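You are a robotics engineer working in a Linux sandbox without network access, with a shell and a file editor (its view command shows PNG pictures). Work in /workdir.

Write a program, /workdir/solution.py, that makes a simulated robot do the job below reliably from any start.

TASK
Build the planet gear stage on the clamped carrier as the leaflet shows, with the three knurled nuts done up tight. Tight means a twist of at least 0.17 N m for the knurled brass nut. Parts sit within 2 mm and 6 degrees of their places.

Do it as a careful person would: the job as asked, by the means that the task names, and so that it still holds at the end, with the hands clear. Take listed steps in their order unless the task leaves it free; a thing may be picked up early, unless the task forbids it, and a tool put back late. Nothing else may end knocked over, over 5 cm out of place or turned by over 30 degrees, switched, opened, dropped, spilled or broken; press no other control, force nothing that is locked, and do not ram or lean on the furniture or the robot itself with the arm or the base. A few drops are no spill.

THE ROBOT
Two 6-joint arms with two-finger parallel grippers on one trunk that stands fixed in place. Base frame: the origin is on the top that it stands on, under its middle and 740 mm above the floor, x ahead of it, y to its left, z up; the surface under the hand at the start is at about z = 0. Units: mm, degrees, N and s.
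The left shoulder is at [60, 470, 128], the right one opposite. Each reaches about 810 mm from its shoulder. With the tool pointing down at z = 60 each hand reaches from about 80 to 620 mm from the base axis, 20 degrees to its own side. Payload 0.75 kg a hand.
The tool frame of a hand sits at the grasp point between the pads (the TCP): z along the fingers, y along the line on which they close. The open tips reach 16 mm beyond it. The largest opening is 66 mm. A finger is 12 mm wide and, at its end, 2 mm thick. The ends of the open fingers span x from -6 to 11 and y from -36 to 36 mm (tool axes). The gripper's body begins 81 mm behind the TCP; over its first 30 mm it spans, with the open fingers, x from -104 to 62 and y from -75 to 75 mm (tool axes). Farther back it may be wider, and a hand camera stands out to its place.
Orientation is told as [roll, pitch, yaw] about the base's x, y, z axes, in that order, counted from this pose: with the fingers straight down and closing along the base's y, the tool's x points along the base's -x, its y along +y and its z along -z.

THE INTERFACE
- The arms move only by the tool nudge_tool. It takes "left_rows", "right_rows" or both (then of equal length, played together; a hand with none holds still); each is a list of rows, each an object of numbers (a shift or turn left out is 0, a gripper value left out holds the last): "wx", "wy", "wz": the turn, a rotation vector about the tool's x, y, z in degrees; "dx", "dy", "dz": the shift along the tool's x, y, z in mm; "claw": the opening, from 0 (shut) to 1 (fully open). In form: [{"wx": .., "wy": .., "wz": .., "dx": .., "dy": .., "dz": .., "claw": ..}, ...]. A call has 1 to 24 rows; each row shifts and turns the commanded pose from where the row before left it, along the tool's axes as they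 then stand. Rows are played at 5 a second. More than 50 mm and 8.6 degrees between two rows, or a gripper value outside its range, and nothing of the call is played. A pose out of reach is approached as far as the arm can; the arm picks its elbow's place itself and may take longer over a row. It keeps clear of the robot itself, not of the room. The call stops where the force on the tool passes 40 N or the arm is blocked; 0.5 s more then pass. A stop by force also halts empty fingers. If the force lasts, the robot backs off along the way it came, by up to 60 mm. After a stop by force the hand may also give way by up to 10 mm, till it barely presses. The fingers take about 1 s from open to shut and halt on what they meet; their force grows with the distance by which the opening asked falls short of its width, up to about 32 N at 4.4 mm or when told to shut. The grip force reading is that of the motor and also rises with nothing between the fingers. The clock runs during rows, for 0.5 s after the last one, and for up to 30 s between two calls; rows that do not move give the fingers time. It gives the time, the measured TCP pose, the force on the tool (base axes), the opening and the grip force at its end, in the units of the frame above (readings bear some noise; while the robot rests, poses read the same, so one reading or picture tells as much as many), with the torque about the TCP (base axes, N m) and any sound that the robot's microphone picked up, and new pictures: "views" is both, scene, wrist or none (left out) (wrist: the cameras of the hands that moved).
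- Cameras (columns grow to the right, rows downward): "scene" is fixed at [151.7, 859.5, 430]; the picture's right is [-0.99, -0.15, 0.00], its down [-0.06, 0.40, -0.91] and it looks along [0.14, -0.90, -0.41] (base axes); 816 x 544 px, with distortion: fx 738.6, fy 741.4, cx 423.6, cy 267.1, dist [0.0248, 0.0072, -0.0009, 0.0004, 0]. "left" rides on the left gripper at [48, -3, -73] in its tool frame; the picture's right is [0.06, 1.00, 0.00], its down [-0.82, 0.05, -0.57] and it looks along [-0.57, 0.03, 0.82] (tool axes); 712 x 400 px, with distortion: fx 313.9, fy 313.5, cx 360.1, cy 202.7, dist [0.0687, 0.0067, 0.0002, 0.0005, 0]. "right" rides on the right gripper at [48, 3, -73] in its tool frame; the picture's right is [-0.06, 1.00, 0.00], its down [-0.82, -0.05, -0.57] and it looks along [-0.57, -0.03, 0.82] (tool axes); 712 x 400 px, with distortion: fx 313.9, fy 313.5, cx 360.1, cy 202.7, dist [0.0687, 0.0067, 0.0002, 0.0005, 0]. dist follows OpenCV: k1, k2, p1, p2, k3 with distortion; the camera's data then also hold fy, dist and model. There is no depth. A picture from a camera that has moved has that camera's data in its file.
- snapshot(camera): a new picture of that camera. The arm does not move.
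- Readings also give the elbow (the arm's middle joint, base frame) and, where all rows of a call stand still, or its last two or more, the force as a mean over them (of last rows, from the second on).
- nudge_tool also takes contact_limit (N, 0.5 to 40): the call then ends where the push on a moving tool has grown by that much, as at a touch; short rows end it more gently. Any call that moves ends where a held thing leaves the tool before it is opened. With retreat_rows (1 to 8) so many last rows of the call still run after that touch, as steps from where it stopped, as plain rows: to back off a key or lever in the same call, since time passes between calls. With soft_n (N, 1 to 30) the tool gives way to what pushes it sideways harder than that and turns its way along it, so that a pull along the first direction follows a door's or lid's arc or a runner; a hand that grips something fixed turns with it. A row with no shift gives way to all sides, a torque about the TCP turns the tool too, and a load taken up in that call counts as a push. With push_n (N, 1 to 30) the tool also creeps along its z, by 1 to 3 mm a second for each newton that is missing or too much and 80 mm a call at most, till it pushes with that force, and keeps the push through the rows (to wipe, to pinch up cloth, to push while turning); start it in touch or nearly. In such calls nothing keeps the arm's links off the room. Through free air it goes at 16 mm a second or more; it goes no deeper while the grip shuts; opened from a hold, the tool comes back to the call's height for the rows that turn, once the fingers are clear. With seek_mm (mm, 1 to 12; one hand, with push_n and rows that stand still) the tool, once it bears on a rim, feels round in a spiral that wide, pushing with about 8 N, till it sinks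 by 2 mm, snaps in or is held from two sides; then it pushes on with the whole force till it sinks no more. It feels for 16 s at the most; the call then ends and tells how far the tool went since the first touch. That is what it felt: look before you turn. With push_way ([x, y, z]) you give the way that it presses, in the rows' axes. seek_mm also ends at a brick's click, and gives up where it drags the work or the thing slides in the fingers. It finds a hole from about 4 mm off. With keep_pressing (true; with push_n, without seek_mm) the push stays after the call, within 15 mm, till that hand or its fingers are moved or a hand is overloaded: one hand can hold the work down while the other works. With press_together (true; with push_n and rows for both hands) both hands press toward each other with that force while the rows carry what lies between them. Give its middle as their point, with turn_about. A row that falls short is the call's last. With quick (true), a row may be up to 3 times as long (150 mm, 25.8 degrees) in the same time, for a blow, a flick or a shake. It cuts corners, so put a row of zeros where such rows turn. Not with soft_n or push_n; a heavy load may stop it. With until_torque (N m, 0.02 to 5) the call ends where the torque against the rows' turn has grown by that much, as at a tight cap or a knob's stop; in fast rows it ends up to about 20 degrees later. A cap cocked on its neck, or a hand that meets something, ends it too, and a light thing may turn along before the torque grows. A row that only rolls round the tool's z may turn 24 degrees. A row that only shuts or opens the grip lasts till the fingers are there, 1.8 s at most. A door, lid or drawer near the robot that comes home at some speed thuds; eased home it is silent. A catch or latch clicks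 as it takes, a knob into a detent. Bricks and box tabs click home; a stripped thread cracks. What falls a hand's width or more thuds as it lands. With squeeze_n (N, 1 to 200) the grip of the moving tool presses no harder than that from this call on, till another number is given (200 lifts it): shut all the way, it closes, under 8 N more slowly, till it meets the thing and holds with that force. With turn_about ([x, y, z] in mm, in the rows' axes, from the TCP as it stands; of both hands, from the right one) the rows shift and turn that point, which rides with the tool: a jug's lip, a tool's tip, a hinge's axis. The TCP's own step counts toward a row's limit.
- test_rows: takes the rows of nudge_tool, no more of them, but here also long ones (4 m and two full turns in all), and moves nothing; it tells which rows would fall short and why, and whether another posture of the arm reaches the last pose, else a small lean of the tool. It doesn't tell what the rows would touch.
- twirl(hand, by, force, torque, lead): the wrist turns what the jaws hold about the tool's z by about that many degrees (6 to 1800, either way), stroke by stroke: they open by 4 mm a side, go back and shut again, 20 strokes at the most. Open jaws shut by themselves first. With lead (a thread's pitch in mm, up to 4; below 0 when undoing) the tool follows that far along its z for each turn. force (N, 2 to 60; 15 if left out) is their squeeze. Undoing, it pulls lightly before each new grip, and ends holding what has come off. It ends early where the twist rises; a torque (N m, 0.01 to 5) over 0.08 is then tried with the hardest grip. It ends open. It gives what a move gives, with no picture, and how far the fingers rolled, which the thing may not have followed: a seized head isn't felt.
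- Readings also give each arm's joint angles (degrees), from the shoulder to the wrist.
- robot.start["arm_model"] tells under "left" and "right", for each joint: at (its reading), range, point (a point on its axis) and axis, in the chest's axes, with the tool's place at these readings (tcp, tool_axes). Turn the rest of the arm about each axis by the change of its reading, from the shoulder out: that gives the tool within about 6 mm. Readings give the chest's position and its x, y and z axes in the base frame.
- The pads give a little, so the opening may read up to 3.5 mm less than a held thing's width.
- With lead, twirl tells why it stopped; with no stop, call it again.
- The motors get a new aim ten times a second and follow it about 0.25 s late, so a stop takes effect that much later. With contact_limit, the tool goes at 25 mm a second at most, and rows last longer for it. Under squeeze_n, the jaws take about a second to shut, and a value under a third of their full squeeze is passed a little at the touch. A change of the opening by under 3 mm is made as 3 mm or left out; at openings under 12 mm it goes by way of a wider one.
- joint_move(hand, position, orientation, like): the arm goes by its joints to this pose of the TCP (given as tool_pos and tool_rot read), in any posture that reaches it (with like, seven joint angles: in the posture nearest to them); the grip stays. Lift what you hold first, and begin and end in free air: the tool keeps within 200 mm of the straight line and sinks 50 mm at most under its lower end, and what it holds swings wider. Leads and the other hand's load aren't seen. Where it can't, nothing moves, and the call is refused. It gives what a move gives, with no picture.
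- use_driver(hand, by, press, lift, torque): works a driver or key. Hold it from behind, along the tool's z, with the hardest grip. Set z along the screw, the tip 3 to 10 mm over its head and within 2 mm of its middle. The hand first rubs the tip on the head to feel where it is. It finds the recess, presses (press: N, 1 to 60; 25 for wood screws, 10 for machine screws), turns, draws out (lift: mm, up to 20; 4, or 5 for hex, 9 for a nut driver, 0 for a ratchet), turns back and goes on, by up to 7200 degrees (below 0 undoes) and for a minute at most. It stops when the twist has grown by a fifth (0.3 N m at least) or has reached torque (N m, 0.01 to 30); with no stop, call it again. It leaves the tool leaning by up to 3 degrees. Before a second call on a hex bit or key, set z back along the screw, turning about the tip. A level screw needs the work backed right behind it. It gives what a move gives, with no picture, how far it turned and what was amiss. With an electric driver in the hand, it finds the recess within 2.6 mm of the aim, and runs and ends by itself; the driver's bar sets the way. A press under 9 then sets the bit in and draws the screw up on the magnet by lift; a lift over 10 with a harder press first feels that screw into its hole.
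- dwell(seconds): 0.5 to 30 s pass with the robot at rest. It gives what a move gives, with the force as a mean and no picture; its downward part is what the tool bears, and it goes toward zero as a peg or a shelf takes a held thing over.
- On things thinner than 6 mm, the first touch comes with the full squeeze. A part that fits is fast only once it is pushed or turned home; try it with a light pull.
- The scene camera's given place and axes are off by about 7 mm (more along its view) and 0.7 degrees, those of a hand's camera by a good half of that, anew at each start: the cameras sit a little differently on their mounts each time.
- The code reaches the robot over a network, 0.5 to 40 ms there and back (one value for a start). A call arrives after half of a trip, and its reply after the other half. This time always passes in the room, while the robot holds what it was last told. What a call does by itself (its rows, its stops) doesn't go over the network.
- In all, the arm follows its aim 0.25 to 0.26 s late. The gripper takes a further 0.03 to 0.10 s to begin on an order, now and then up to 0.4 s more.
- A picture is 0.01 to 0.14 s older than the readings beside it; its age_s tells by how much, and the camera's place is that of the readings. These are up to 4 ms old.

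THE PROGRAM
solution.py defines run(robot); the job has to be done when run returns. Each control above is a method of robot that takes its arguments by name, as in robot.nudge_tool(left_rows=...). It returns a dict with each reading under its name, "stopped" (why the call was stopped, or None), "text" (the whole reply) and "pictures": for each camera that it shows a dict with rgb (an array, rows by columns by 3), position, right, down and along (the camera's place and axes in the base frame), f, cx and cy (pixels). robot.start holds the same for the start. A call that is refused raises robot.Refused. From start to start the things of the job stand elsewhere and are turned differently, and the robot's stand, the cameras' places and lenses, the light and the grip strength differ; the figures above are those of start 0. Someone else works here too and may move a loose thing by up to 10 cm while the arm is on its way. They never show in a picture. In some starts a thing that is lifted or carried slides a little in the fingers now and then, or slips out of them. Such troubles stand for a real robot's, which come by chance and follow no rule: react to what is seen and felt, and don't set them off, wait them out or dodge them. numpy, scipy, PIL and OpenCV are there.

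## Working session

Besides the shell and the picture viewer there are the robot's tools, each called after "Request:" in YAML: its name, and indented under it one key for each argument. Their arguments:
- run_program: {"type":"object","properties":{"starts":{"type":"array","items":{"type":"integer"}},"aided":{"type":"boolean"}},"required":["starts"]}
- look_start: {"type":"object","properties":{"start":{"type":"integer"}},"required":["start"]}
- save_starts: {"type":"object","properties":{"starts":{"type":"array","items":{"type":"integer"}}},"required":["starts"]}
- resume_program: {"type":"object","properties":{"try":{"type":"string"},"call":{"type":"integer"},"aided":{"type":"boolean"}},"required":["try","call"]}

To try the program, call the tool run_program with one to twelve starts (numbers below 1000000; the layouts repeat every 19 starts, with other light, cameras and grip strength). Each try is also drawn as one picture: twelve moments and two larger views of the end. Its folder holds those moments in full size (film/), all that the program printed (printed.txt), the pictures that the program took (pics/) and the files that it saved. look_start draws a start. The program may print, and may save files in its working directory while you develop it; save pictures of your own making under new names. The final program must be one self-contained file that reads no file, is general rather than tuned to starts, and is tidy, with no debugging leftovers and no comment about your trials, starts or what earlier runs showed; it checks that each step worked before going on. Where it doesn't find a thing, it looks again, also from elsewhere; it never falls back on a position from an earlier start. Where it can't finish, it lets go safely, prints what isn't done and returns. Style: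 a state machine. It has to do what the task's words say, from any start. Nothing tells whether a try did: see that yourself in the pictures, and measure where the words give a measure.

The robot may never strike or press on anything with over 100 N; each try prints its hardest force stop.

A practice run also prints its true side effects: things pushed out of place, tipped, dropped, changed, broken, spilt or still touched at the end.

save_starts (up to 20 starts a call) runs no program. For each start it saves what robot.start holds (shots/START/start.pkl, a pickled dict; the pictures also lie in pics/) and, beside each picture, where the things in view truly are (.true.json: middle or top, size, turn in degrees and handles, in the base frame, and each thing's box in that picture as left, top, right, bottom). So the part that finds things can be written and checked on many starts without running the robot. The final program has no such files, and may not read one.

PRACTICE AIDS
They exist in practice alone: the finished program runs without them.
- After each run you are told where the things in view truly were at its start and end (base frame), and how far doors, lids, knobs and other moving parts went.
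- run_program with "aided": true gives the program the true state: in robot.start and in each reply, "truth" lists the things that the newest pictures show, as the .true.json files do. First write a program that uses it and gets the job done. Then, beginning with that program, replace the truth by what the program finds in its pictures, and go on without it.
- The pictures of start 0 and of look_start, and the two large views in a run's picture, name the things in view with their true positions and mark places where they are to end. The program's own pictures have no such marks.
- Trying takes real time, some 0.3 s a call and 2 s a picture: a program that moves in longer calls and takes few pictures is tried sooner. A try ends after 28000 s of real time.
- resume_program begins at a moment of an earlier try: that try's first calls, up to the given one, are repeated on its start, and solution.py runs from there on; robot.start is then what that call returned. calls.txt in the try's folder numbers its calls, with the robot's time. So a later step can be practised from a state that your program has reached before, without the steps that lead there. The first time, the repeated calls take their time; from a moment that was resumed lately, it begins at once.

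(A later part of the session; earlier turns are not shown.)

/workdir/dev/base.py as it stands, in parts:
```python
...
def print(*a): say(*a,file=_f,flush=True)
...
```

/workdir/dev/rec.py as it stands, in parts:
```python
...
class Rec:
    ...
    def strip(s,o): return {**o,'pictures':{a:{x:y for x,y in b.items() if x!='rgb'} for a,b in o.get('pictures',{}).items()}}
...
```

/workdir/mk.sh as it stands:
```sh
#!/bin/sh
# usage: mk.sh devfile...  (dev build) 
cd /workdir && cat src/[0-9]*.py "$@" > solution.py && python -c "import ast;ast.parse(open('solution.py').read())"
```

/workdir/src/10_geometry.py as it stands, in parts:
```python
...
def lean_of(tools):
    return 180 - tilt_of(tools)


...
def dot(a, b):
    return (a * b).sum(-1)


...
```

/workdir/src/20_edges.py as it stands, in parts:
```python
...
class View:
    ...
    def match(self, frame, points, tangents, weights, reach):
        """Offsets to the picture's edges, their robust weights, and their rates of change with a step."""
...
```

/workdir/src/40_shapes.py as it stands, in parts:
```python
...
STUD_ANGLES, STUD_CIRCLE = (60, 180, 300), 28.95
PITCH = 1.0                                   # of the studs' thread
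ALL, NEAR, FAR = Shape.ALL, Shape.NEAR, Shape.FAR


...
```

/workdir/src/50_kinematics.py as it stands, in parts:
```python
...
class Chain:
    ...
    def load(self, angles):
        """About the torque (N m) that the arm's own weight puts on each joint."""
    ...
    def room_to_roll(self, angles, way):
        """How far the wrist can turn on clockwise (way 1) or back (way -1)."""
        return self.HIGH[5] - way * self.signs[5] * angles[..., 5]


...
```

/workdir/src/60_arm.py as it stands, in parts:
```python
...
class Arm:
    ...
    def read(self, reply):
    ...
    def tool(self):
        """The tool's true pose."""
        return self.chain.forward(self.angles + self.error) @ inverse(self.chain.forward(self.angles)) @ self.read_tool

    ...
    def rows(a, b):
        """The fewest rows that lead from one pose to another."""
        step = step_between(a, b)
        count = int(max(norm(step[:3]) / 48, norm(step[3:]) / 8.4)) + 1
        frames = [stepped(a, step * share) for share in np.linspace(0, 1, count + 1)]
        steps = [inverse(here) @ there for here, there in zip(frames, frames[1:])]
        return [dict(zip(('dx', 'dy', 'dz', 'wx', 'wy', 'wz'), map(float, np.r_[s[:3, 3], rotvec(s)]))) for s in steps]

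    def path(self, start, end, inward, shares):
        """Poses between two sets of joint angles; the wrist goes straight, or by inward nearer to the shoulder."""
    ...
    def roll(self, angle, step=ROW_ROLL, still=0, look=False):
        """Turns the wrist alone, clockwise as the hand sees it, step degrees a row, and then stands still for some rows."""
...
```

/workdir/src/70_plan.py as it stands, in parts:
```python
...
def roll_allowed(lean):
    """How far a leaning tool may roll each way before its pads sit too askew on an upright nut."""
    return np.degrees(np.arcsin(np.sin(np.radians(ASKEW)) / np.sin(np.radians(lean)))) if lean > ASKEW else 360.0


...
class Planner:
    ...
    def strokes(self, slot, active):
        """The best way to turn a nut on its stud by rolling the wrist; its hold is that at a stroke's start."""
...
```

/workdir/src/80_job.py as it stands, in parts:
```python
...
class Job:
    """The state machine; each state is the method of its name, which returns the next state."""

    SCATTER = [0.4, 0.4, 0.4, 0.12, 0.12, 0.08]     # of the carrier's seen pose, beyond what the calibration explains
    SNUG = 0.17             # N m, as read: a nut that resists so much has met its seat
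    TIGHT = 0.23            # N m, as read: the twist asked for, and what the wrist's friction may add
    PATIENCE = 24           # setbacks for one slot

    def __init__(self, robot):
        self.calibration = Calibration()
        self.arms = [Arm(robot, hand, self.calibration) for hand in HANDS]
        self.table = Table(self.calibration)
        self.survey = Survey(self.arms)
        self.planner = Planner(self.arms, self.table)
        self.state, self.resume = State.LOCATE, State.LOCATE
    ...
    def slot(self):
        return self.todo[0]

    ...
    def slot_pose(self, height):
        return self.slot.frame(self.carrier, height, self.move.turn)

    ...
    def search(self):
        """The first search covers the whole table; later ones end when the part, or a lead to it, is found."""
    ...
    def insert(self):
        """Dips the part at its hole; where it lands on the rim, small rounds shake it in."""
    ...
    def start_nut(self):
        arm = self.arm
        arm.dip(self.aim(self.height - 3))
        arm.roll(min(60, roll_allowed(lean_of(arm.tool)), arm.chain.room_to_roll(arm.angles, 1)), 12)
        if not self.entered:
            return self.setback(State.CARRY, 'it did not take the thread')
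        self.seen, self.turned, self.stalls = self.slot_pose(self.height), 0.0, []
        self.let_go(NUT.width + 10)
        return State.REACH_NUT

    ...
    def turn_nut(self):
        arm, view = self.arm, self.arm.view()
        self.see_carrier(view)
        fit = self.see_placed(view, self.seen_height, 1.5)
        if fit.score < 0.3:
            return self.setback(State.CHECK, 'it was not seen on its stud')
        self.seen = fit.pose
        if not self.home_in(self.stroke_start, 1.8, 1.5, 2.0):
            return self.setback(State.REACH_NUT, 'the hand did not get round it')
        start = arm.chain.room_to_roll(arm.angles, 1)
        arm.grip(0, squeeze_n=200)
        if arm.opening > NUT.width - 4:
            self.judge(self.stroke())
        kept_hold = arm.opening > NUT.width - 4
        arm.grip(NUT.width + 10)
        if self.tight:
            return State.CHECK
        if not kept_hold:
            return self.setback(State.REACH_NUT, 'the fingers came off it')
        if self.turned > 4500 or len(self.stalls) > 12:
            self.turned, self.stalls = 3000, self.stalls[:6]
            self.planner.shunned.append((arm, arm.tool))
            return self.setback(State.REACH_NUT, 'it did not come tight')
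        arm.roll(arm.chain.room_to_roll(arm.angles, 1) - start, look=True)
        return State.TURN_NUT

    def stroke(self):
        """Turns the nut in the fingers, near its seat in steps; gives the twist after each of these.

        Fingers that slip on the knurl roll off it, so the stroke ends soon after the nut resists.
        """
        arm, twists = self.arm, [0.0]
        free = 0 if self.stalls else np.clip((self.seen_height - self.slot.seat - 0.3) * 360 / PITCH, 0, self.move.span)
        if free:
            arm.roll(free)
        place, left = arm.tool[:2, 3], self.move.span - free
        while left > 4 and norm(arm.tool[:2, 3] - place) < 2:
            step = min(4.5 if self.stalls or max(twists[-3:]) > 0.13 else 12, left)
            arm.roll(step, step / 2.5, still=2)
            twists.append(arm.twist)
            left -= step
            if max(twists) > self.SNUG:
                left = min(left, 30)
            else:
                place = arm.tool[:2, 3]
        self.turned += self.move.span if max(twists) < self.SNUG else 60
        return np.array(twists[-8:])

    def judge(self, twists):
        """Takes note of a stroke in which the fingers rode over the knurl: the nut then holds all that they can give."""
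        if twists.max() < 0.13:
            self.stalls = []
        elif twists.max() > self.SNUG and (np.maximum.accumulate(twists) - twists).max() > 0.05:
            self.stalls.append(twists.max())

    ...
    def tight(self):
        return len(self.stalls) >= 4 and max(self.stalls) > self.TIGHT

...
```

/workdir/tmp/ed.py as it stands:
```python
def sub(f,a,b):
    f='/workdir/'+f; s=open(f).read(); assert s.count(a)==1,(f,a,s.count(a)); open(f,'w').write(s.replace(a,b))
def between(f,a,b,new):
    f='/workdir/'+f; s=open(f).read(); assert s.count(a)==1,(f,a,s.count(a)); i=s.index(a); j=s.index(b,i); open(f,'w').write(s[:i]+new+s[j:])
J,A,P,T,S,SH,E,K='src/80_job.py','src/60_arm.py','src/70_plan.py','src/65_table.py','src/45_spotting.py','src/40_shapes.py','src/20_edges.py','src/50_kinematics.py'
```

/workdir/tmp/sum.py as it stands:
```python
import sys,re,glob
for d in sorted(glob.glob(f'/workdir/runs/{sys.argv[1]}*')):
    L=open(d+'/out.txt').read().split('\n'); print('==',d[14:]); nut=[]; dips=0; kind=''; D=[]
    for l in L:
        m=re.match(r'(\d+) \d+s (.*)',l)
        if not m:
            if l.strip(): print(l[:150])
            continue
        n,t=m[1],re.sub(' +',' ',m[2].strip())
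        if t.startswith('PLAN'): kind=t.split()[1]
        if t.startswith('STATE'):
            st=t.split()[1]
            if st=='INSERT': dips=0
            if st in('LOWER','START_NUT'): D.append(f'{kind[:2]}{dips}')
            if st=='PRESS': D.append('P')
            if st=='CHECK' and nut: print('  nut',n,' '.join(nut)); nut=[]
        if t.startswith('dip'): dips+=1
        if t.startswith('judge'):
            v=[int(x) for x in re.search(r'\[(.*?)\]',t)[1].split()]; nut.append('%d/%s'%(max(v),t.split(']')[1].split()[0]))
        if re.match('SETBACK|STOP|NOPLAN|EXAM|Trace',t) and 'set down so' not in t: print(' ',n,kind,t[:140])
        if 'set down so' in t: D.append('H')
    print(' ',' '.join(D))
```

View /workdir/runs/021_start134/film.png

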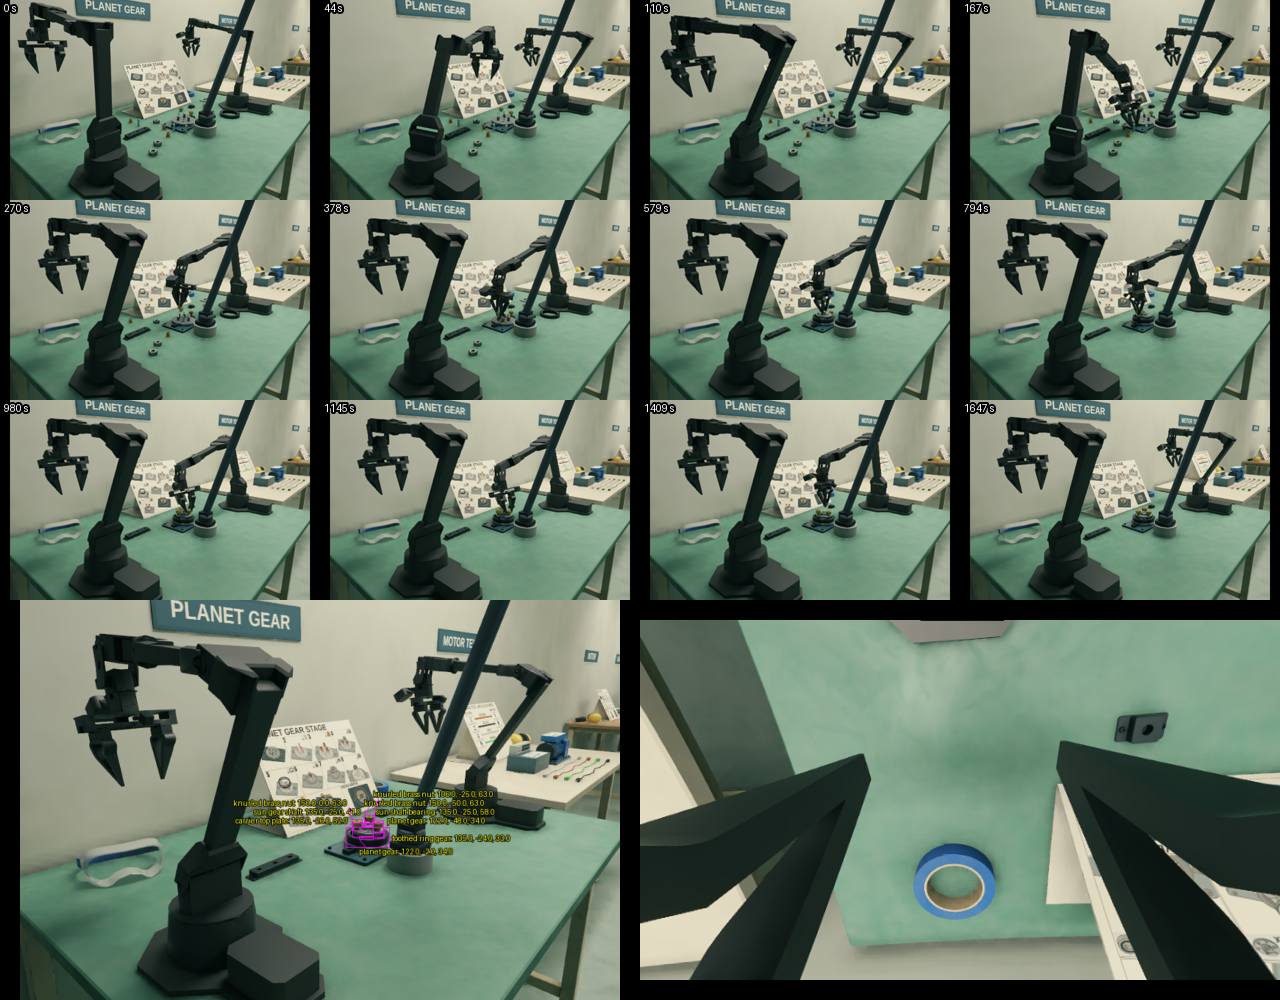

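```bash
cd /workdir && cat > tmp/nut.py <<'E'
import sys,re
for run in sys.argv[1:]:
    L=open(f'/workdir/runs/{run}/out.txt').read().split('\n'); print('==',run); last=None; J=None; on=False
    for l in L:
        m=re.match(r'(\d+) \d+s (.*)',l)
        if not m: continue
        n,t=m[1],re.sub(' +',' ',m[2].strip())
        if t.startswith('STROKES'): print(n,t); on=True
        if t.startswith('PLAN'): on=False
        if t.startswith('judge'): J=t[6:]
        y=re.search(r'placed (\S+) .*?\[(.*?)\].* y(\S+)',t)
        if on and y:
            if J: print('  ',n,J,'turned',round((last-float(y[3])+90)%360-90),'z',y[2].split()[2]); J=None
            last=float(y[3])
E
python tmp/nut.py 021_start141 021_start134 021_start135
```

```text
== 021_start141
286 STROKES left 1.41 328.00 0.00
   336 [ 3 0 5 4 3 5 2 -1] 0 moved [ 0.7 0.8 -1.9] turned -35 z -0.2
   364 [12 23 15 14 14 4 15 19] 1 moved [-1. -0.7 -2.5] turned 186 z -0.7
   375 [ 0 19 16 12 13 15 20 18] 2 moved [-0.4 -1. -2.3] turned 2 z -0.6
   387 [ 0 17 16 13 11 15 14 22] 3 moved [-0.6 -1.3 -1.1] turned 2 z -0.7
   399 [16 17 16 10 11 19 27 25] 4 moved [-0.8 -0.9 -0.5] turned 2 z -0.7
412 STROKES left 1.41 328.00 0.00
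   469 [5 5 7 1 1 0 1 4] 0 moved [ 0.4 -0.1 -3.5] turned -36 z -0.5
   491 [ 1 5 5 22 27 24 22 24] 1 moved [-1.7 3.4 -0.8] turned 170 z -1.
   505 [15 18 14 10 11 15 28 19] 2 moved [-1.5 -1.3 -2.9] turned 2 z -0.9
   516 [ 0 18 10 14 16 19 16 13] 3 moved [-1.2 -0.1 -1.8] turned 0 z -1.
   530 [13 18 18 18 15 12 16 22] 4 moved [-1.6 -0.9 -2.3] turned 2 z -0.6
543 STROKES right 1.91 328.00 8.00
   590 [ 0 3 -2 9 6 6 13] 0 moved [-0.3 0.1 -3.6] turned -20 z -0.
   607 [ 7 22 13 9 10 21 21 19] 1 moved [ 0.2 -2.6 -3.7] turned 89 z -0.3
   619 [ 0 19 7 13 20 21 20 19] 2 moved [ 3.3 -0.3 0.7] turned 2 z -0.1
   629 [ 0 14 19 17 22 22 23 22] 2 moved [ 2.7 -0.7 -2. ] turned 2 z -0.6
   639 [ 0 21 14 9 15 27 23] 3 moved [ 1.7 -0.5 1.1] turned 1 z -0.3
   651 [ 0 18 13 9 23 26 25 8] 4 moved [ 1.9 -0.4 -4.5] turned 2 z -0.4
== 021_start134
253 STROKES right 2.56 328.00 8.00
   296 [4 7 3 1 5 7 5 6] 0 moved [-1.7 -0.5 -5.4] turned -25 z -0.
   327 [6 7 5 7 6 2 8 5] 0 moved [-2.2 2.7 -5. ] turned -36 z -0.9
   348 [ 8 10 18 26 34 33 27 25] 1 moved [-2.6 -5. -3.7] turned 149 z -1.3
   359 [ 0 12 10 20 27 30 28 18] 2 moved [ 1.6 0.4 -1.4] turned 1 z -1.5
   371 [16 6 16 22 26 26 18 23] 3 moved [ 2.6 0.8 -0.9] turned 2 z -1.5
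   382 [ 0 22 10 16 19 30 25 12] 4 moved [ 2. 0.6 -1.2] turned 1 z -0.7
420 STROKES right 7.39 64.86 16.00
   578 [ 0 2 5 11 17 21 19 13] 1 moved [-1.4 0.8 -1.4] turned 55 z 0.
   596 [12 15 21 21 21 18 20 19] 1 moved [-0.8 0.5 -1.9] turned 61 z -0.1
   614 [ 8 13 21 17 15 19 15 16] 2 moved [-1.1 0.8 -1.3] turned 63 z -0.4
   632 [ 5 15 16 17 22 20 20 16] 3 moved [-0.8 0.4 -2.4] turned 55 z -0.6
   650 [ 6 12 11 16 19 17 17 18] 3 moved [-1.5 0.7 -2. ] turned 63 z -0.5
   668 [11 10 20 20 18 19 15 16] 3 moved [-1.1 1. -2.4] turned 62 z -1.
   686 [ 5 15 18 26 22 28 28 31] 3 moved [-1.4 0.7 -2.4] turned 43 z -1.
   700 [13 17 17 -2 13 14 26 29] 4 moved [-3.9 1.2 -1.2] turned 5 z -1.7
713 STROKES right 1.94 328.00 4.00
   765 [ 3 4 4 -2 3 11 8 14] 0 moved [-0.2 0.7 -2.5] turned -33 z -0.2
   790 [14 24 22 21 21 18 22 25] 1 moved [-0. 0. -2.8] turned 150 z -0.6
   802 [15 21 22 26 19 14 17 29] 2 moved [ 0.9 -0.3 -1.9] turned 2 z -0.6
   814 [17 17 16 22 19 23 15 23] 3 moved [ 0.3 -0.4 -1.5] turned 2 z -0.7
   827 [16 22 25 19 19 17 21 26] 4 moved [ 1. -0.5 -1.3] turned 2 z -0.7
== 021_start135
290 STROKES right 0.91 328.00 0.00
   333 [2 5 0 3 9 6 5 6] 0 moved [-0.9 0.8 -1.3] turned -33 z -0.1
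   364 [6 5 7 7 7 6 8 6] 0 moved [-1. 0.7 -2.4] turned -38 z -0.8
   388 [11 21 29 33 29 38 31 18] 1 moved [-3.6 -2.7 -3.4] turned 169 z -1.1
   395 [ 0 31 26 16] 2 moved [ 1.3 0.9 -1.2] turned 1 z -1.5
   403 [ 0 28 27 26 17] 3 moved [ 2.2 1.1 -0.1] turned 1 z -1.6
   410 [ 0 32 29 14 24] 4 moved [ 2.2 0.8 -1.1] turned 2 z -0.7
423 STROKES right 1.06 328.00 0.00
   482 [ 7 10 8 9 8 2 8 8] 0 moved [-0.4 1. -3.1] turned -36 z -0.5
   505 [ 8 20 18 18 14 14 21 35] 1 moved [-1. -0.6 -0.6] turned 161 z -1.1
   516 [ 0 27 29 13 12 23 36 33] 2 moved [ 0.3 0.6 -1.3] turned 4 z -1.
   527 [ 0 25 22 21 19 18 34 37] 3 moved [-0.1 0. -1.5] turned 3 z -1.1
   538 [ 0 17 30 25 25 18 19 29] 4 moved [-0. -0. -1.7] turned 1 z -1.2
551 STROKES right 0.91 328.00 0.00
   603 [ 6 6 4 4 1 10 6 8] 0 moved [-0.5 -0.1 -1.8] turned -33 z -0.3
   628 [16 21 25 21 19 14 16 28] 1 moved [ 0.4 -0.2 -1.3] turned 162 z -0.7
   638 [ 0 16 14 26 33 31 18] 2 moved [ 2.4 0.2 -0.9] turned 3 z -0.8
   647 [ 0 23 16 20 29 32 32] 3 moved [ 1.4 0.1 -1.7] turned 2 z -0.9
   658 [ 0 28 17 15 22 33 31 14] 4 moved [ 2.4 -0.3 -0.8] turned 2 z -0.6
```

```bash
cd /workdir && cat > tmp/tot.py <<'E'
import sys,re,glob,pickle,numpy as np
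for d in sorted(sum((glob.glob(f'/workdir/runs/{a}*') for a in sys.argv[1:]),[])):
    try: G=pickle.load(open(d+'/log.pkl','rb')); L=open(d+'/out.txt').read().split('\n')
    except Exception: continue
    S=[int(l.split()[0]) for l in L if 'STATE START_NUT' in l]; E=[int(l.split()[0]) for l in L if 'STATE CHOOSE' in l]
    force=[max(o.get('left_grasp_force',0),o.get('right_grasp_force',0)) for _,_,o in G]
    for s in S:
        e=min([x for x in E if x>s],default=None)
        if not e: continue
        def nut(o,near=None):
            T=[t for t in o.get('truth') or [] if t['name']=='knurled brass nut' and t['centre'][2]>50]
            return max(T,key=lambda t:t['centre'][2],default=None) if near is None else next((t for t in T if np.hypot(*np.subtract(t['centre'][:2],near))<8),None)
        i=s
        while not (G[i][2]['pictures'] and nut(G[i][2])): i-=1
        t=nut(G[i][2]); near=t['centre'][:2]; y=t['yaw']; tot=0; cmd=0; shut=True; seq=[]
        for j in range(s+1,e+1):
            name,k,o=G[j]; rows=k.get('left_rows') or k.get('right_rows') or []
            for r in rows:
                if 'claw' in r: shut=r['claw']==0
                if shut and set(r)=={'wz'}: cmd+=r['wz']
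            t=o['pictures'] and nut(o,near)
            if t:
                dy=(y-t['yaw'])%360
                if dy>cmd+25: dy-=360
                tot+=dy; y=t['yaw']; cmd=0; seq.append(int(dy))
        pk=[max(int(x) for x in re.search(r'\[(.*?)\]',l)[1].split()) for l in L if 'judge' in l and s<int(l.split()[0])<=e]
        print(d[14:],s,'total',tot,'grip %.1f'%np.median([f for f in force[s:e] if f>10]),pk[-4:],[x for x in seq if x][:2],[x for x in seq if x][-6:])
E
python tmp/tot.py 021 017 016 014
```

```text
014_start106 257 total 1823.0 grip 33.0 [] [6, 324] [324, 322, 323, 324, 321, 203]
014_start106 334 total 1827.0 grip 33.0 [] [-229, 326] [327, 325, 327, 327, 327, 97]
014_start106 419 total -3213.0 grip 33.0 [] [-308, -192] [-221, -190, -214, -206, -290, 7]
014_start97 296 total 2180.0 grip 32.9 [] [219, 327] [327, 324, 324, 330, 325, 331]
014_start97 351 total 2186.0 grip 33.1 [] [216, 326] [327, 327, 325, 327, 326, 12]
014_start97 422 total 2184.0 grip 33.0 [] [209, 321] [322, 325, 324, 322, 33, 1]
021_start134 250 total 2187.0 grip 27.0 [34, 30, 26, 30] [61, 325] [335, 324, 149, 1, 2, 1]
021_start134 417 total 2179.0 grip 27.0 [19, 20, 31, 29] [26, 65] [63, 55, 63, 62, 43, 5]
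021_start134 710 total 2185.0 grip 27.0 [25, 29, 23, 26] [57, 325] [330, 327, 150, 2, 2, 2]
021_start135 287 total 2189.0 grip 33.0 [38, 31, 28, 32] [59, 327] [327, 322, 169, 1, 1, 2]
021_start135 420 total 2188.0 grip 33.0 [35, 36, 37, 30] [59, 328] [328, 324, 161, 4, 3, 1]
021_start135 548 total 2190.0 grip 33.0 [28, 33, 32, 33] [62, 326] [325, 327, 162, 3, 2, 2]
021_start136 276 total 2189.0 grip 33.0 [19, 26, 38, 30] [57, 326] [324, 167, 1, 2, 1, 2]
021_start136 384 total 2191.0 grip 33.0 [26, 29, 37, 29] [58, 327] [323, 169, 1, 2, 1, 2]
021_start136 521 total 2187.0 grip 33.0 [21, 37, 33, 40] [58, 326] [326, 327, 160, 3, 2, 2]
021_start141 283 total 2182.0 grip 22.0 [23, 20, 22, 27] [35, 328] [327, 325, 186, 2, 2, 2]
021_start141 409 total 2187.0 grip 22.0 [27, 28, 19, 22] [57, 325] [328, 325, 324, 170, 2, 2]
021_start141 540 total 2184.0 grip 22.0 [21, 23, 27, 26] [60, 338] [340, 89, 2, 2, 1, 2]
```

```bash
cd /workdir && rm -f tmp/a.png; cat > tmp/tot2.py <<'E'
import sys,re,glob,pickle,numpy as np,cv2
from scipy.spatial.transform import Rotation as R
C=[]
for d in sorted(sum((glob.glob(f'/workdir/runs/{a}*') for a in sys.argv[1:]),[])):
    G=pickle.load(open(d+'/log.pkl','rb')); L=open(d+'/out.txt').read().split('\n')
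    S=[int(l.split()[0]) for l in L if 'STATE START_NUT' in l]; E=[int(l.split()[0]) for l in L if 'STATE CHOOSE' in l]
    for s in S:
        e=min([x for x in E if x>s],default=None)
        if not e: continue
        def nut(o,near=None):
            T=[t for t in o.get('truth') or [] if t['name']=='knurled brass nut' and t['centre'][2]>50]
            return max(T,key=lambda t:t['centre'][2],default=None) if near is None else next((t for t in T if np.hypot(*np.subtract(t['centre'][:2],near))<8),None)
        i=s
        while not (G[i][2]['pictures'] and nut(G[i][2])): i-=1
        t=nut(G[i][2]); near=t['centre'][:2]; y=t['yaw']; tot=0; cmd=0; shut=True; cur=[]; a0=None; strokes=[]
        for j in range(s+1,e+1):
            name,k,o=G[j]; h='left' if 'left_rows' in k else 'right'; rows=k.get(h+'_rows') or []
            for r in rows:
                if 'claw' in r:
                    shut=r['claw']==0
                    if shut: a0=o[h+'_joint angles'][6]
                if shut and set(r)=={'wz'}: cmd+=r['wz']
            if shut and rows and 'wz' in rows[0] and a0 is not None and len(rows[0])==1:
                z=R.from_euler('xyz',o[h+'_tool_rot'],degrees=True).as_matrix()@[0,0,-1]
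                cur.append((tot+abs(o[h+'_joint angles'][6]-a0),-np.dot(o[h+'_wrist_torque'],z)))
            t=o['pictures'] and nut(o,near)
            if t:
                dy=(y-t['yaw'])%360
                if dy>cmd+25: dy-=360
                tot+=dy; y=t['yaw']; cmd=0
                if cur and dy>8 and tot>2150: strokes.append((cur,tot))
                cur=[]
        if strokes: C.append((d[-3:]+':'+str(s),np.array(strokes[-1][0]),strokes[-1][1],tot))
im=np.full((1000,1500,3),255,np.uint8)
for i,(n,c,t1,t2) in enumerate(C):
    ox,oy=(i%4)*375,(i//4)*330+300; P=lambda a,t:(int(ox+(a-2100)*2.8),int(oy-t*700))
    for a in range(2100,2230,20): cv2.line(im,P(a,0),P(a,.4),(225,)*3); cv2.putText(im,str(a%1000),np.add(P(a,0),(0,14)),0,.4,(0,0,0))
    for t in (0,.1,.2,.3,.4): cv2.line(im,P(2100,t),P(2225,t),(225,)*3)
    c=c[(c[:,0]>2100)&(c[:,0]<2230)]
    for a,b in zip(c,c[1:]): cv2.line(im,P(*a),P(*b),(200,0,0)); cv2.circle(im,P(*b),2,(200,0,0),-1)
    cv2.line(im,P(t1,0),P(t1,.4),(0,160,0)); cv2.line(im,P(t2,0),P(t2,.4),(0,0,255)); cv2.putText(im,n,(ox+5,oy-260),0,.5,(0,0,0))
cv2.imwrite('/workdir/tmp/a.png',im)
E
python tmp/tot2.py 021
```

```text
(no output)
```

View /workdir/tmp/a.png

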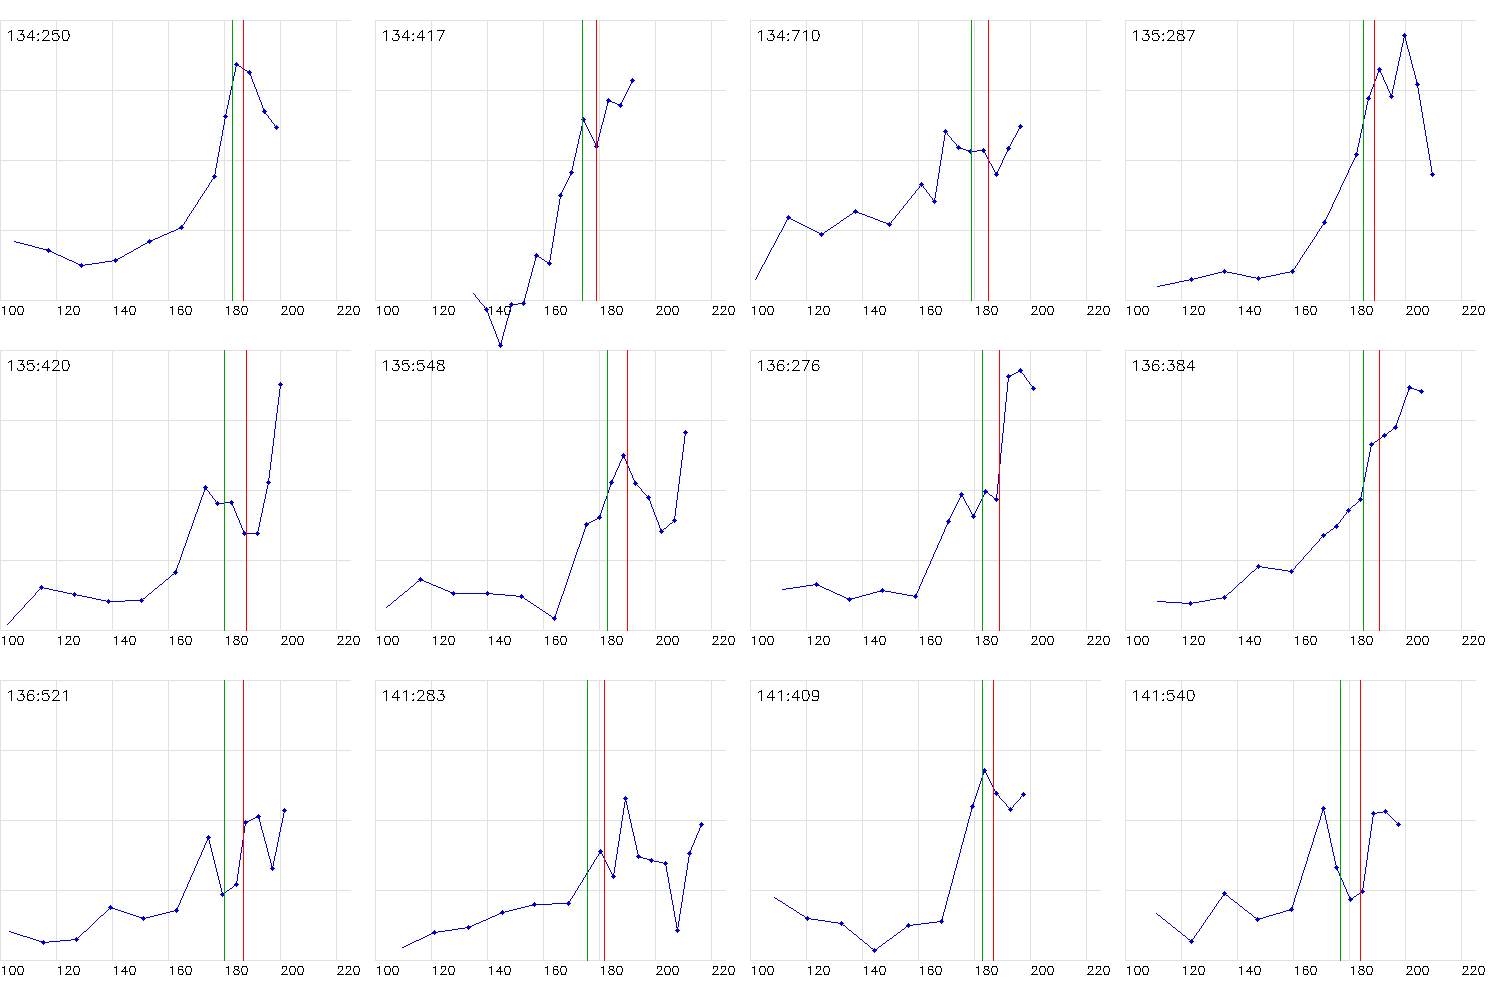

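```bash
cd /workdir && cat > tmp/t7.py <<'E'
import glob,os,sys,numpy as np,pickle
for d in sorted(glob.glob('/workdir/runs/0*')):
    if not os.path.exists(d+'/log.pkl') or os.path.basename(d)[:3]<sys.argv[1]: continue
    try: L=pickle.load(open(d+'/log.pkl','rb'))
    except Exception as e: continue
    lifts=0; tg=None; ev=[]; F=[]
    for i,(name,k,o) in enumerate(L):
        for h in('left','right'):
            rows=k.get(h+'_rows') or []
            if rows and any(r.get('claw')==0 for r in rows) and o[h+'_opening']>4:
                tg=(o['t'],np.array(o[h+'_tool_pos']),o[h+'_opening']); F.append(o[h+'_grasp_force']); lifts+=o[h+'_tool_pos'][2]<62
            if rows and 'left the tool' in str(o.get('stopped')) and tg and tg[1][2]<62: ev.append((lifts,round(tg[2]),'dt %.1f'%(o['t']-tg[0]),(np.array(o[h+'_tool_pos'])-tg[1]).round().astype(int).tolist()))
    if F: print(os.path.basename(d).replace('_start',':'),'F%.0f'%np.median(F),lifts,ev if ev else '',end='; ' if not ev else '\n')
E
python tmp/t7.py 006
```

```text
006:0 F32 9 ; 006:10 F33 8 ; 006:13 F20 9 ; 006:4 F22 9 ; 007:0 F32 1 ; 007:4 F22 1 ; 007:6 F33 1 ; 007:9 F29 1 ; 008:0 F32 12 [(10, 12, 'dt 5.0', [97, 142, 103])]
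008:4 F22 7 [(7, 32, 'dt 2.1', [2, -1, 78])]
008:6 F33 4 ; 008:9 F30 12 [(11, 9, 'dt 2.1', [-4, -3, 81])]
010:19 F31 9 ; 010:23 F33 15 [(14, 22, 'dt 235.7', [-30, 285, 90]), (15, 22, 'dt 337.7', [116, 237, 87])]
010:25 F28 7 ; 010:28 F33 1 ; 011:23 F33 2 ; 014:100 F28 6 ; 014:106 F33 17 ; 014:96 F30 3 ; 014:97 F33 19 ; 015:103 F33 4 ; 015:96 F30 4 ; 016:103 F33 0 ; 017:103 F33 0 ; 018:114 F32 8 ; 018:117 F33 19 ; 018:121 F33 18 ; 018:123 F23 9 ; 019:114 F32 22 [(11, 9, 'dt 7.0', [-39, 0, 134])]
019:117 F33 20 ; 019:121 F33 29 ; 019:123 F23 17 ; 020:116 F26 24 ; 020:119 F33 23 [(14, 8, 'dt 1.8', [8, -13, 43])]
021:134 F27 17 ; 021:135 F33 20 [(15, 33, 'dt 2.0', [2, 0, 74])]
021:136 F33 18 ; 021:141 F22 19 [(7, 32, 'dt 2.0', [1, 0, 73]), (14, 33, 'dt 2.3', [-2, 0, 97])]
```

```bash
cd /workdir && python - <<'E'
import sys; sys.path.insert(0,'tmp')
from ed import *
sub(SH,"PITCH = 1.0                                   # of the studs' thread\n","PITCH = 1.0                                   # of the studs' thread\nRUN_DOWN = 6 * 360                            # degrees that a nut turns from the thread's start to its seat\n")
sub(J,"""        arm.roll(min(60, roll_allowed(lean_of(arm.tool)), arm.chain.room_to_roll(arm.angles, 1)), 12)
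""","""        turn = min(60, roll_allowed(lean_of(arm.tool)), arm.chain.room_to_roll(arm.angles, 1))
        arm.roll(turn, 12)
""")
sub(J,"self.slot_pose(self.height), 0.0, []","self.slot_pose(self.height), turn, []")
sub(J,"""        if self.turned > 4500 or len(self.stalls) > 12:
            self.turned, self.stalls = 3000, self.stalls[:6]""","""        if self.turned > 2 * RUN_DOWN or len(self.stalls) > 2 * self.STALLS:
            self.turned, self.stalls = 1.4 * RUN_DOWN, self.stalls[:self.STALLS]""")
sub(J,"""        free = 0 if self.stalls else np.clip((self.seen_height - self.slot.seat - 0.3) * 360 / PITCH, 0, self.move.span)
""","""        free = max((self.seen_height - self.slot.seat - 0.3) * 360 / PITCH, RUN_DOWN - 100 - self.turned)
        free = 0 if self.stalls else np.clip(free, 0, self.move.span)
""")
sub(J,"""        place, left = arm.tool[:2, 3], self.move.span - free
""","""        place, left = arm.tool[:2, 3], self.move.span - free
        self.turned += free - 3
""")
sub(J,"            left -= step\n","            left, self.turned = left - step, self.turned + step\n")
sub(J,"        self.turned += self.move.span if max(twists) < self.SNUG else 60\n","")
sub(J,"        if twists.max() < 0.13:\n","        if twists.max() < 0.13 or self.turned < RUN_DOWN:\n")
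sub(J,"return len(self.stalls) >= 4 and","return len(self.stalls) >= self.STALLS and")
sub(J,"    PATIENCE = 24 ","    STALLS = 8              # strokes at its seat, each of which still takes a nut a degree or two further\n    PATIENCE = 24 ")
E
./mk.sh dev/rec.py dev/hooks.py
```

```text
(no output)
```

Request:
run_program:
  starts: [133,137,138,139,140,142]
  aided: true

```text
start 133: the program ran to its end; ended at 913 s after 267 calls; force stops 0; side effects: none; picture: runs/022_start133/film.png
truly, at the start (base frame, mm): planet pin middle [326.0, 76.0, 20.0], turned 144.0 degrees; flanged bronze bush middle [471.0, -118.0, 10.0], turned -74.0 degrees; planet gear middle [508.0, 168.0, 8.0], turned -12.0 degrees; planet pin middle [408.0, 383.0, 20.0], turned 68.0 degrees; planet gear middle [187.0, 3.0, 8.0], turned 71.0 degrees; planet pin middle [234.0, 11.0, 20.0], turned 42.0 degrees; flanged bronze bush middle [184.0, 338.0, 10.0], turned -130.0 degrees; planet gear middle [289.0, 178.0, 8.0], turned 31.0 degrees; toothed ring gear middle [138.0, -270.0, 9.0], turned -43.0 degrees; sun gear shaft middle [397.0, -341.0, 27.0], turned -100.0 degrees; carrier top plate middle [494.0, 61.0, 9.0], turned -73.0 degrees; sun shaft bearing middle [284.0, -204.0, 4.0], turned 136.0 degrees; knurled brass nut middle [380.0, -460.0, 11.0], turned 154.0 degrees; knurled brass nut middle [298.0, -384.0, 11.0], turned -7.0 degrees; knurled brass nut middle [462.0, -353.0, 11.0], turned -166.0 degrees; leaflet middle [668.0, 46.0, 133.0], turned -89.0 degrees
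truly, at the end (base frame, mm): planet pin middle [322.0, -2.0, 32.0], turned 36.0 degrees; flanged bronze bush middle [471.0, -118.0, 10.0], turned -74.0 degrees; planet gear middle [508.0, 168.0, 8.0], turned -12.0 degrees; planet pin middle [319.0, -47.0, 29.0], turned 47.0 degrees; flanged bronze bush middle [238.0, -109.0, 10.0], turned 102.0 degrees; planet gear middle [187.0, 3.0, 8.0], turned 71.0 degrees; planet pin middle [362.0, -25.0, 32.0], turned 112.0 degrees; flanged bronze bush middle [184.0, 338.0, 10.0], turned -130.0 degrees; planet gear middle [289.0, 178.0, 8.0], turned 31.0 degrees; toothed ring gear middle [138.0, -270.0, 9.0], turned -43.0 degrees; sun gear shaft middle [397.0, -341.0, 27.0], turned -100.0 degrees; carrier top plate middle [494.0, 61.0, 9.0], turned -73.0 degrees; sun shaft bearing middle [284.0, -204.0, 4.0], turned 136.0 degrees; knurled brass nut middle [380.0, -460.0, 11.0], turned 154.0 degrees; knurled brass nut middle [298.0, -384.0, 11.0], turned -7.0 degrees; knurled brass nut middle [462.0, -353.0, 11.0], turned -166.0 degrees
Not done: pin, bush, bush, bush, planet, planet, planet, ring, sun, plate, bearing, nut, nut, nut. Stopped at the pin, as the right hand cannot reach [-205. -150.  118.].
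823 913

start 137: the program ran to its end; ended at 1381 s after 643 calls; force stops 0; side effects: none; picture: runs/022_start137/film.png
truly, at the start (base frame, mm): planet pin middle [199.0, 372.0, 20.0], turned -86.0 degrees; flanged bronze bush middle [460.0, 276.0, 10.0], turned -70.0 degrees; planet gear middle [316.0, 136.0, 8.0], turned -87.0 degrees; planet pin middle [420.0, 7.0, 20.0], turned 86.0 degrees; flanged bronze bush middle [309.0, 196.0, 10.0], turned -126.0 degrees; planet gear middle [477.0, 60.0, 8.0], turned -76.0 degrees; planet pin middle [525.0, 171.0, 20.0], turned -136.0 degrees; flanged bronze bush middle [339.0, 255.0, 10.0], turned -24.0 degrees; planet gear middle [252.0, 330.0, 8.0], turned 16.0 degrees; toothed ring gear middle [283.0, -202.0, 9.0], turned -91.0 degrees; sun gear shaft middle [421.0, -162.0, 27.0], turned 124.0 degrees; carrier top plate middle [223.0, -434.0, 9.0], turned 96.0 degrees; sun shaft bearing middle [568.0, -325.0, 4.0], turned 23.0 degrees; knurled brass nut middle [233.0, -288.0, 11.0], turned 126.0 degrees; knurled brass nut middle [494.0, -41.0, 11.0], turned -103.0 degrees; knurled brass nut middle [338.0, -308.0, 11.0], turned 20.0 degrees
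truly, at the end (base frame, mm): flanged bronze bush middle [322.0, -48.0, 34.0], turned -132.0 degrees; planet gear middle [362.0, -25.0, 34.0], turned -169.0 degrees; planet pin middle [362.0, -25.0, 32.0], turned 79.0 degrees; flanged bronze bush middle [362.0, -25.0, 34.0], turned 165.0 degrees; planet gear middle [322.0, -48.0, 34.0], turned -98.0 degrees; planet pin middle [322.0, -48.0, 32.0], turned -100.0 degrees; planet gear middle [322.0, -1.0, 34.0], turned 71.0 degrees; toothed ring gear middle [334.0, -25.0, 33.0], turned -30.0 degrees; sun gear shaft middle [335.0, -25.0, 41.0], turned 90.0 degrees; carrier top plate middle [336.0, -25.0, 52.0], turned 150.0 degrees; sun shaft bearing middle [336.0, -25.0, 58.0], turned 80.0 degrees; knurled brass nut middle [306.0, -25.0, 63.0], turned 97.0 degrees; knurled brass nut middle [350.0, -50.0, 63.0], turned 153.0 degrees; knurled brass nut middle [349.0, 0.0, 63.0], turned -2.0 degrees; safety goggles middle [655.0, 425.0, 37.0], turned -105.0 degrees
The stage is built and the three nuts are tight.
1742 1381

start 138: the program ran to its end; ended at 1340 s after 622 calls; force stops 0; side effects: none; picture: runs/022_start138/film.png
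truly, at the start (base frame, mm): planet pin middle [288.0, 432.0, 20.0], turned -39.0 degrees; flanged bronze bush middle [370.0, -165.0, 10.0], turned 118.0 degrees; planet gear middle [202.0, 161.0, 8.0], turned -102.0 degrees; planet pin middle [414.0, 156.0, 20.0], turned 6.0 degrees; flanged bronze bush middle [428.0, -22.0, 10.0], turned 137.0 degrees; planet gear middle [410.0, 65.0, 8.0], turned 88.0 degrees; planet pin middle [283.0, 288.0, 20.0], turned 25.0 degrees; planet gear middle [207.0, 305.0, 8.0], turned -48.0 degrees; toothed ring gear middle [279.0, -161.0, 9.0], turned -10.0 degrees; sun gear shaft middle [439.0, -298.0, 27.0], turned -4.0 degrees; carrier top plate middle [290.0, -323.0, 9.0], turned 11.0 degrees; sun shaft bearing middle [126.0, -311.0, 4.0], turned 83.0 degrees; knurled brass nut middle [120.0, -197.0, 11.0], turned 113.0 degrees; knurled brass nut middle [141.0, -129.0, 11.0], turned 62.0 degrees; knurled brass nut middle [72.0, -311.0, 11.0], turned -126.0 degrees; leaflet middle [589.0, 54.0, 133.0], turned -85.0 degrees
truly, at the end (base frame, mm): planet pin middle [271.0, 48.0, 32.0], turned -161.0 degrees; planet gear middle [312.0, 25.0, 34.0], turned -67.0 degrees; planet gear middle [271.0, 48.0, 34.0], turned 105.0 degrees; planet pin middle [312.0, 25.0, 32.0], turned -60.0 degrees; planet gear middle [272.0, 1.0, 34.0], turned -41.0 degrees; toothed ring gear middle [285.0, 24.0, 33.0], turned 50.0 degrees; sun gear shaft middle [285.0, 25.0, 41.0], turned 111.0 degrees; carrier top plate middle [285.0, 25.0, 52.0], turned 30.0 degrees; sun shaft bearing middle [285.0, 25.0, 58.0], turned 115.0 degrees; knurled brass nut middle [256.0, 25.0, 63.0], turned 84.0 degrees; knurled brass nut middle [299.0, 50.0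, 63.0], turned -55.0 degrees; knurled brass nut middle [299.0, 0.0, 63.0], turned -48.0 degrees; safety goggles middle [605.0, 475.0, 37.0], turned -105.0 degrees; masking tape middle [605.0, -445.0, 13.0], turned -80.0 degrees
The stage is built and the three nuts are tight.
1507 1340

start 139: the program did not end by itself; ended at 421 s after 129 calls; force stops 0; side effects: none; picture: runs/022_start139/film.png
truly, at the start (base frame, mm): planet pin middle [357.0, 211.0, 20.0], turned -75.0 degrees; flanged bronze bush middle [415.0, 362.0, 10.0], turned 124.0 degrees; planet gear middle [227.0, 321.0, 8.0], turned 170.0 degrees; planet pin middle [496.0, 163.0, 20.0], turned 143.0 degrees; flanged bronze bush middle [169.0, 32.0, 10.0], turned 14.0 degrees; planet gear middle [430.0, 91.0, 8.0], turned 18.0 degrees; planet pin middle [438.0, -17.0, 20.0], turned -45.0 degrees; flanged bronze bush middle [260.0, 148.0, 10.0], turned -22.0 degrees; planet gear middle [479.0, 262.0, 8.0], turned -49.0 degrees; toothed ring gear middle [127.0, -115.0, 9.0], turned -46.0 degrees; sun gear shaft middle [385.0, -215.0, 27.0], turned -107.0 degrees; carrier top plate middle [421.0, -477.0, 9.0], turned 105.0 degrees; sun shaft bearing middle [444.0, -139.0, 4.0], turned 10.0 degrees; knurled brass nut middle [569.0, -350.0, 11.0], turned -133.0 degrees; knurled brass nut middle [313.0, -160.0, 11.0], turned 131.0 degrees; knurled brass nut middle [229.0, 35.0, 11.0], turned -178.0 degrees
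truly, at the end (base frame, mm): flanged bronze bush middle [415.0, 362.0, 10.0], turned 124.0 degrees; planet gear middle [227.0, 321.0, 8.0], turned 170.0 degrees; planet pin middle [496.0, 163.0, 20.0], turned 143.0 degrees; flanged bronze bush middle [169.0, 32.0, 10.0], turned 14.0 degrees; planet gear middle [430.0, 91.0, 8.0], turned 18.0 degrees; planet pin middle [319.0, 4.0, 29.0], turned -65.0 degrees; flanged bronze bush middle [260.0, 148.0, 10.0], turned -22.0 degrees; planet gear middle [479.0, 262.0, 8.0], turned -49.0 degrees; toothed ring gear middle [127.0, -115.0, 9.0], turned -46.0 degrees; sun gear shaft middle [385.0, -215.0, 27.0], turned -107.0 degrees; carrier top plate middle [421.0, -477.0, 9.0], turned 105.0 degrees; knurled brass nut middle [569.0, -350.0, 11.0], turned -133.0 degrees; knurled brass nut middle [313.0, -160.0, 11.0], turned 131.0 degrees; knurled brass nut middle [229.0, 35.0, 11.0], turned -178.0 degrees; safety goggles middle [655.0, 425.0, 37.0], turned -105.0 degrees

start 140: the program did not end by itself; ended at 1172 s after 423 calls; force stops 0; side effects: none; picture: runs/022_start140/film.png
truly, at the start (base frame, mm): planet pin middle [522.0, -23.0, 20.0], turned -151.0 degrees; flanged bronze bush middle [250.0, 322.0, 10.0], turned 126.0 degrees; planet gear middle [156.0, 162.0, 8.0], turned 44.0 degrees; planet pin middle [351.0, 335.0, 20.0], turned 167.0 degrees; flanged bronze bush middle [173.0, 240.0, 10.0], turned -28.0 degrees; planet gear middle [498.0, 214.0, 8.0], turned -169.0 degrees; planet pin middle [615.0, 358.0, 20.0], turned -91.0 degrees; flanged bronze bush middle [553.0, 313.0, 10.0], turned -8.0 degrees; planet gear middle [233.0, 173.0, 8.0], turned 47.0 degrees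; toothed ring gear middle [130.0, -127.0, 9.0], turned 39.0 degrees; sun gear shaft middle [375.0, -201.0, 27.0], turned -12.0 degrees; carrier top plate middle [284.0, -184.0, 9.0], turned 156.0 degrees; sun shaft bearing middle [440.0, -308.0, 4.0], turned 55.0 degrees; knurled brass nut middle [421.0, -368.0, 11.0], turned -62.0 degrees; knurled brass nut middle [448.0, -20.0, 11.0], turned -51.0 degrees; knurled brass nut middle [171.0, -276.0, 11.0], turned -23.0 degrees
truly, at the end (base frame, mm): planet gear middle [322.0, 99.0, 34.0], turned 75.0 degrees; planet gear middle [362.0, 76.0, 34.0], turned -13.0 degrees; toothed ring gear middle [334.0, 74.0, 33.0], turned -92.0 degrees; sun gear shaft middle [335.0, 75.0, 41.0], turned 50.0 degrees; carrier top plate middle [335.0, 76.0, 53.0], turned 150.0 degrees; sun shaft bearing middle [334.0, 74.0, 68.0], turned 101.0 degrees; knurled brass nut middle [421.0, -368.0, 11.0], turned -62.0 degrees; knurled brass nut middle [448.0, -20.0, 11.0], turned -51.0 degrees; knurled brass nut middle [171.0, -276.0, 11.0], turned -23.0 degrees; safety goggles middle [658.0, 527.0, 37.0], turned -105.0 degrees; marker pen middle [655.0, 1025.0, 9.0], turned -120.0 degrees

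start 142: the program ran to its end; ended at 1400 s after 660 calls; force stops 0; side effects: none; picture: runs/022_start142/film.png
truly, at the start (base frame, mm): planet pin middle [175.0, 272.0, 20.0], turned 177.0 degrees; flanged bronze bush middle [481.0, -125.0, 10.0], turned 157.0 degrees; planet gear middle [519.0, 224.0, 8.0], turned 88.0 degrees; planet pin middle [221.0, 20.0, 20.0], turned 126.0 degrees; flanged bronze bush middle [461.0, 60.0, 10.0], turned 115.0 degrees; planet gear middle [222.0, 272.0, 8.0], turned 162.0 degrees; planet pin middle [431.0, 99.0, 20.0], turned 115.0 degrees; flanged bronze bush middle [323.0, 324.0, 10.0], turned -70.0 degrees; planet gear middle [307.0, 273.0, 8.0], turned 79.0 degrees; toothed ring gear middle [243.0, -255.0, 9.0], turned 157.0 degrees; sun gear shaft middle [280.0, -374.0, 27.0], turned 110.0 degrees; carrier top plate middle [374.0, -194.0, 9.0], turned -79.0 degrees; sun shaft bearing middle [204.0, -40.0, 4.0], turned 78.0 degrees; knurled brass nut middle [423.0, -442.0, 11.0], turned 157.0 degrees; knurled brass nut middle [103.0, -186.0, 11.0], turned -20.0 degrees; knurled brass nut middle [430.0, -335.0, 11.0], turned -12.0 degrees
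truly, at the end (base frame, mm): planet pin middle [322.0, -48.0, 32.0], turned 139.0 degrees; flanged bronze bush middle [322.0, -48.0, 34.0], turned -18.0 degrees; planet gear middle [322.0, -48.0, 34.0], turned 151.0 degrees; planet pin middle [362.0, -25.0, 32.0], turned -168.0 degrees; flanged bronze bush middle [322.0, -2.0, 34.0], turned 131.0 degrees; planet gear middle [322.0, -2.0, 34.0], turned 28.0 degrees; flanged bronze bush middle [362.0, -25.0, 34.0], turned -71.0 degrees; planet gear middle [361.0, -25.0, 34.0], turned 82.0 degrees; toothed ring gear middle [334.0, -27.0, 33.0], turned -144.0 degrees; sun gear shaft middle [335.0, -25.0, 41.0], turned 110.0 degrees; carrier top plate middle [335.0, -25.0, 52.0], turned -90.0 degrees; sun shaft bearing middle [335.0, -25.0, 58.0], turned 38.0 degrees; knurled brass nut middle [349.0, -50.0, 63.0], turned -60.0 degrees; knurled brass nut middle [350.0, 0.0, 63.0], turned -33.0 degrees; safety goggles middle [655.0, 425.0, 37.0], turned -105.0 degrees
The stage is built and the three nuts are tight.
2646 1400
```

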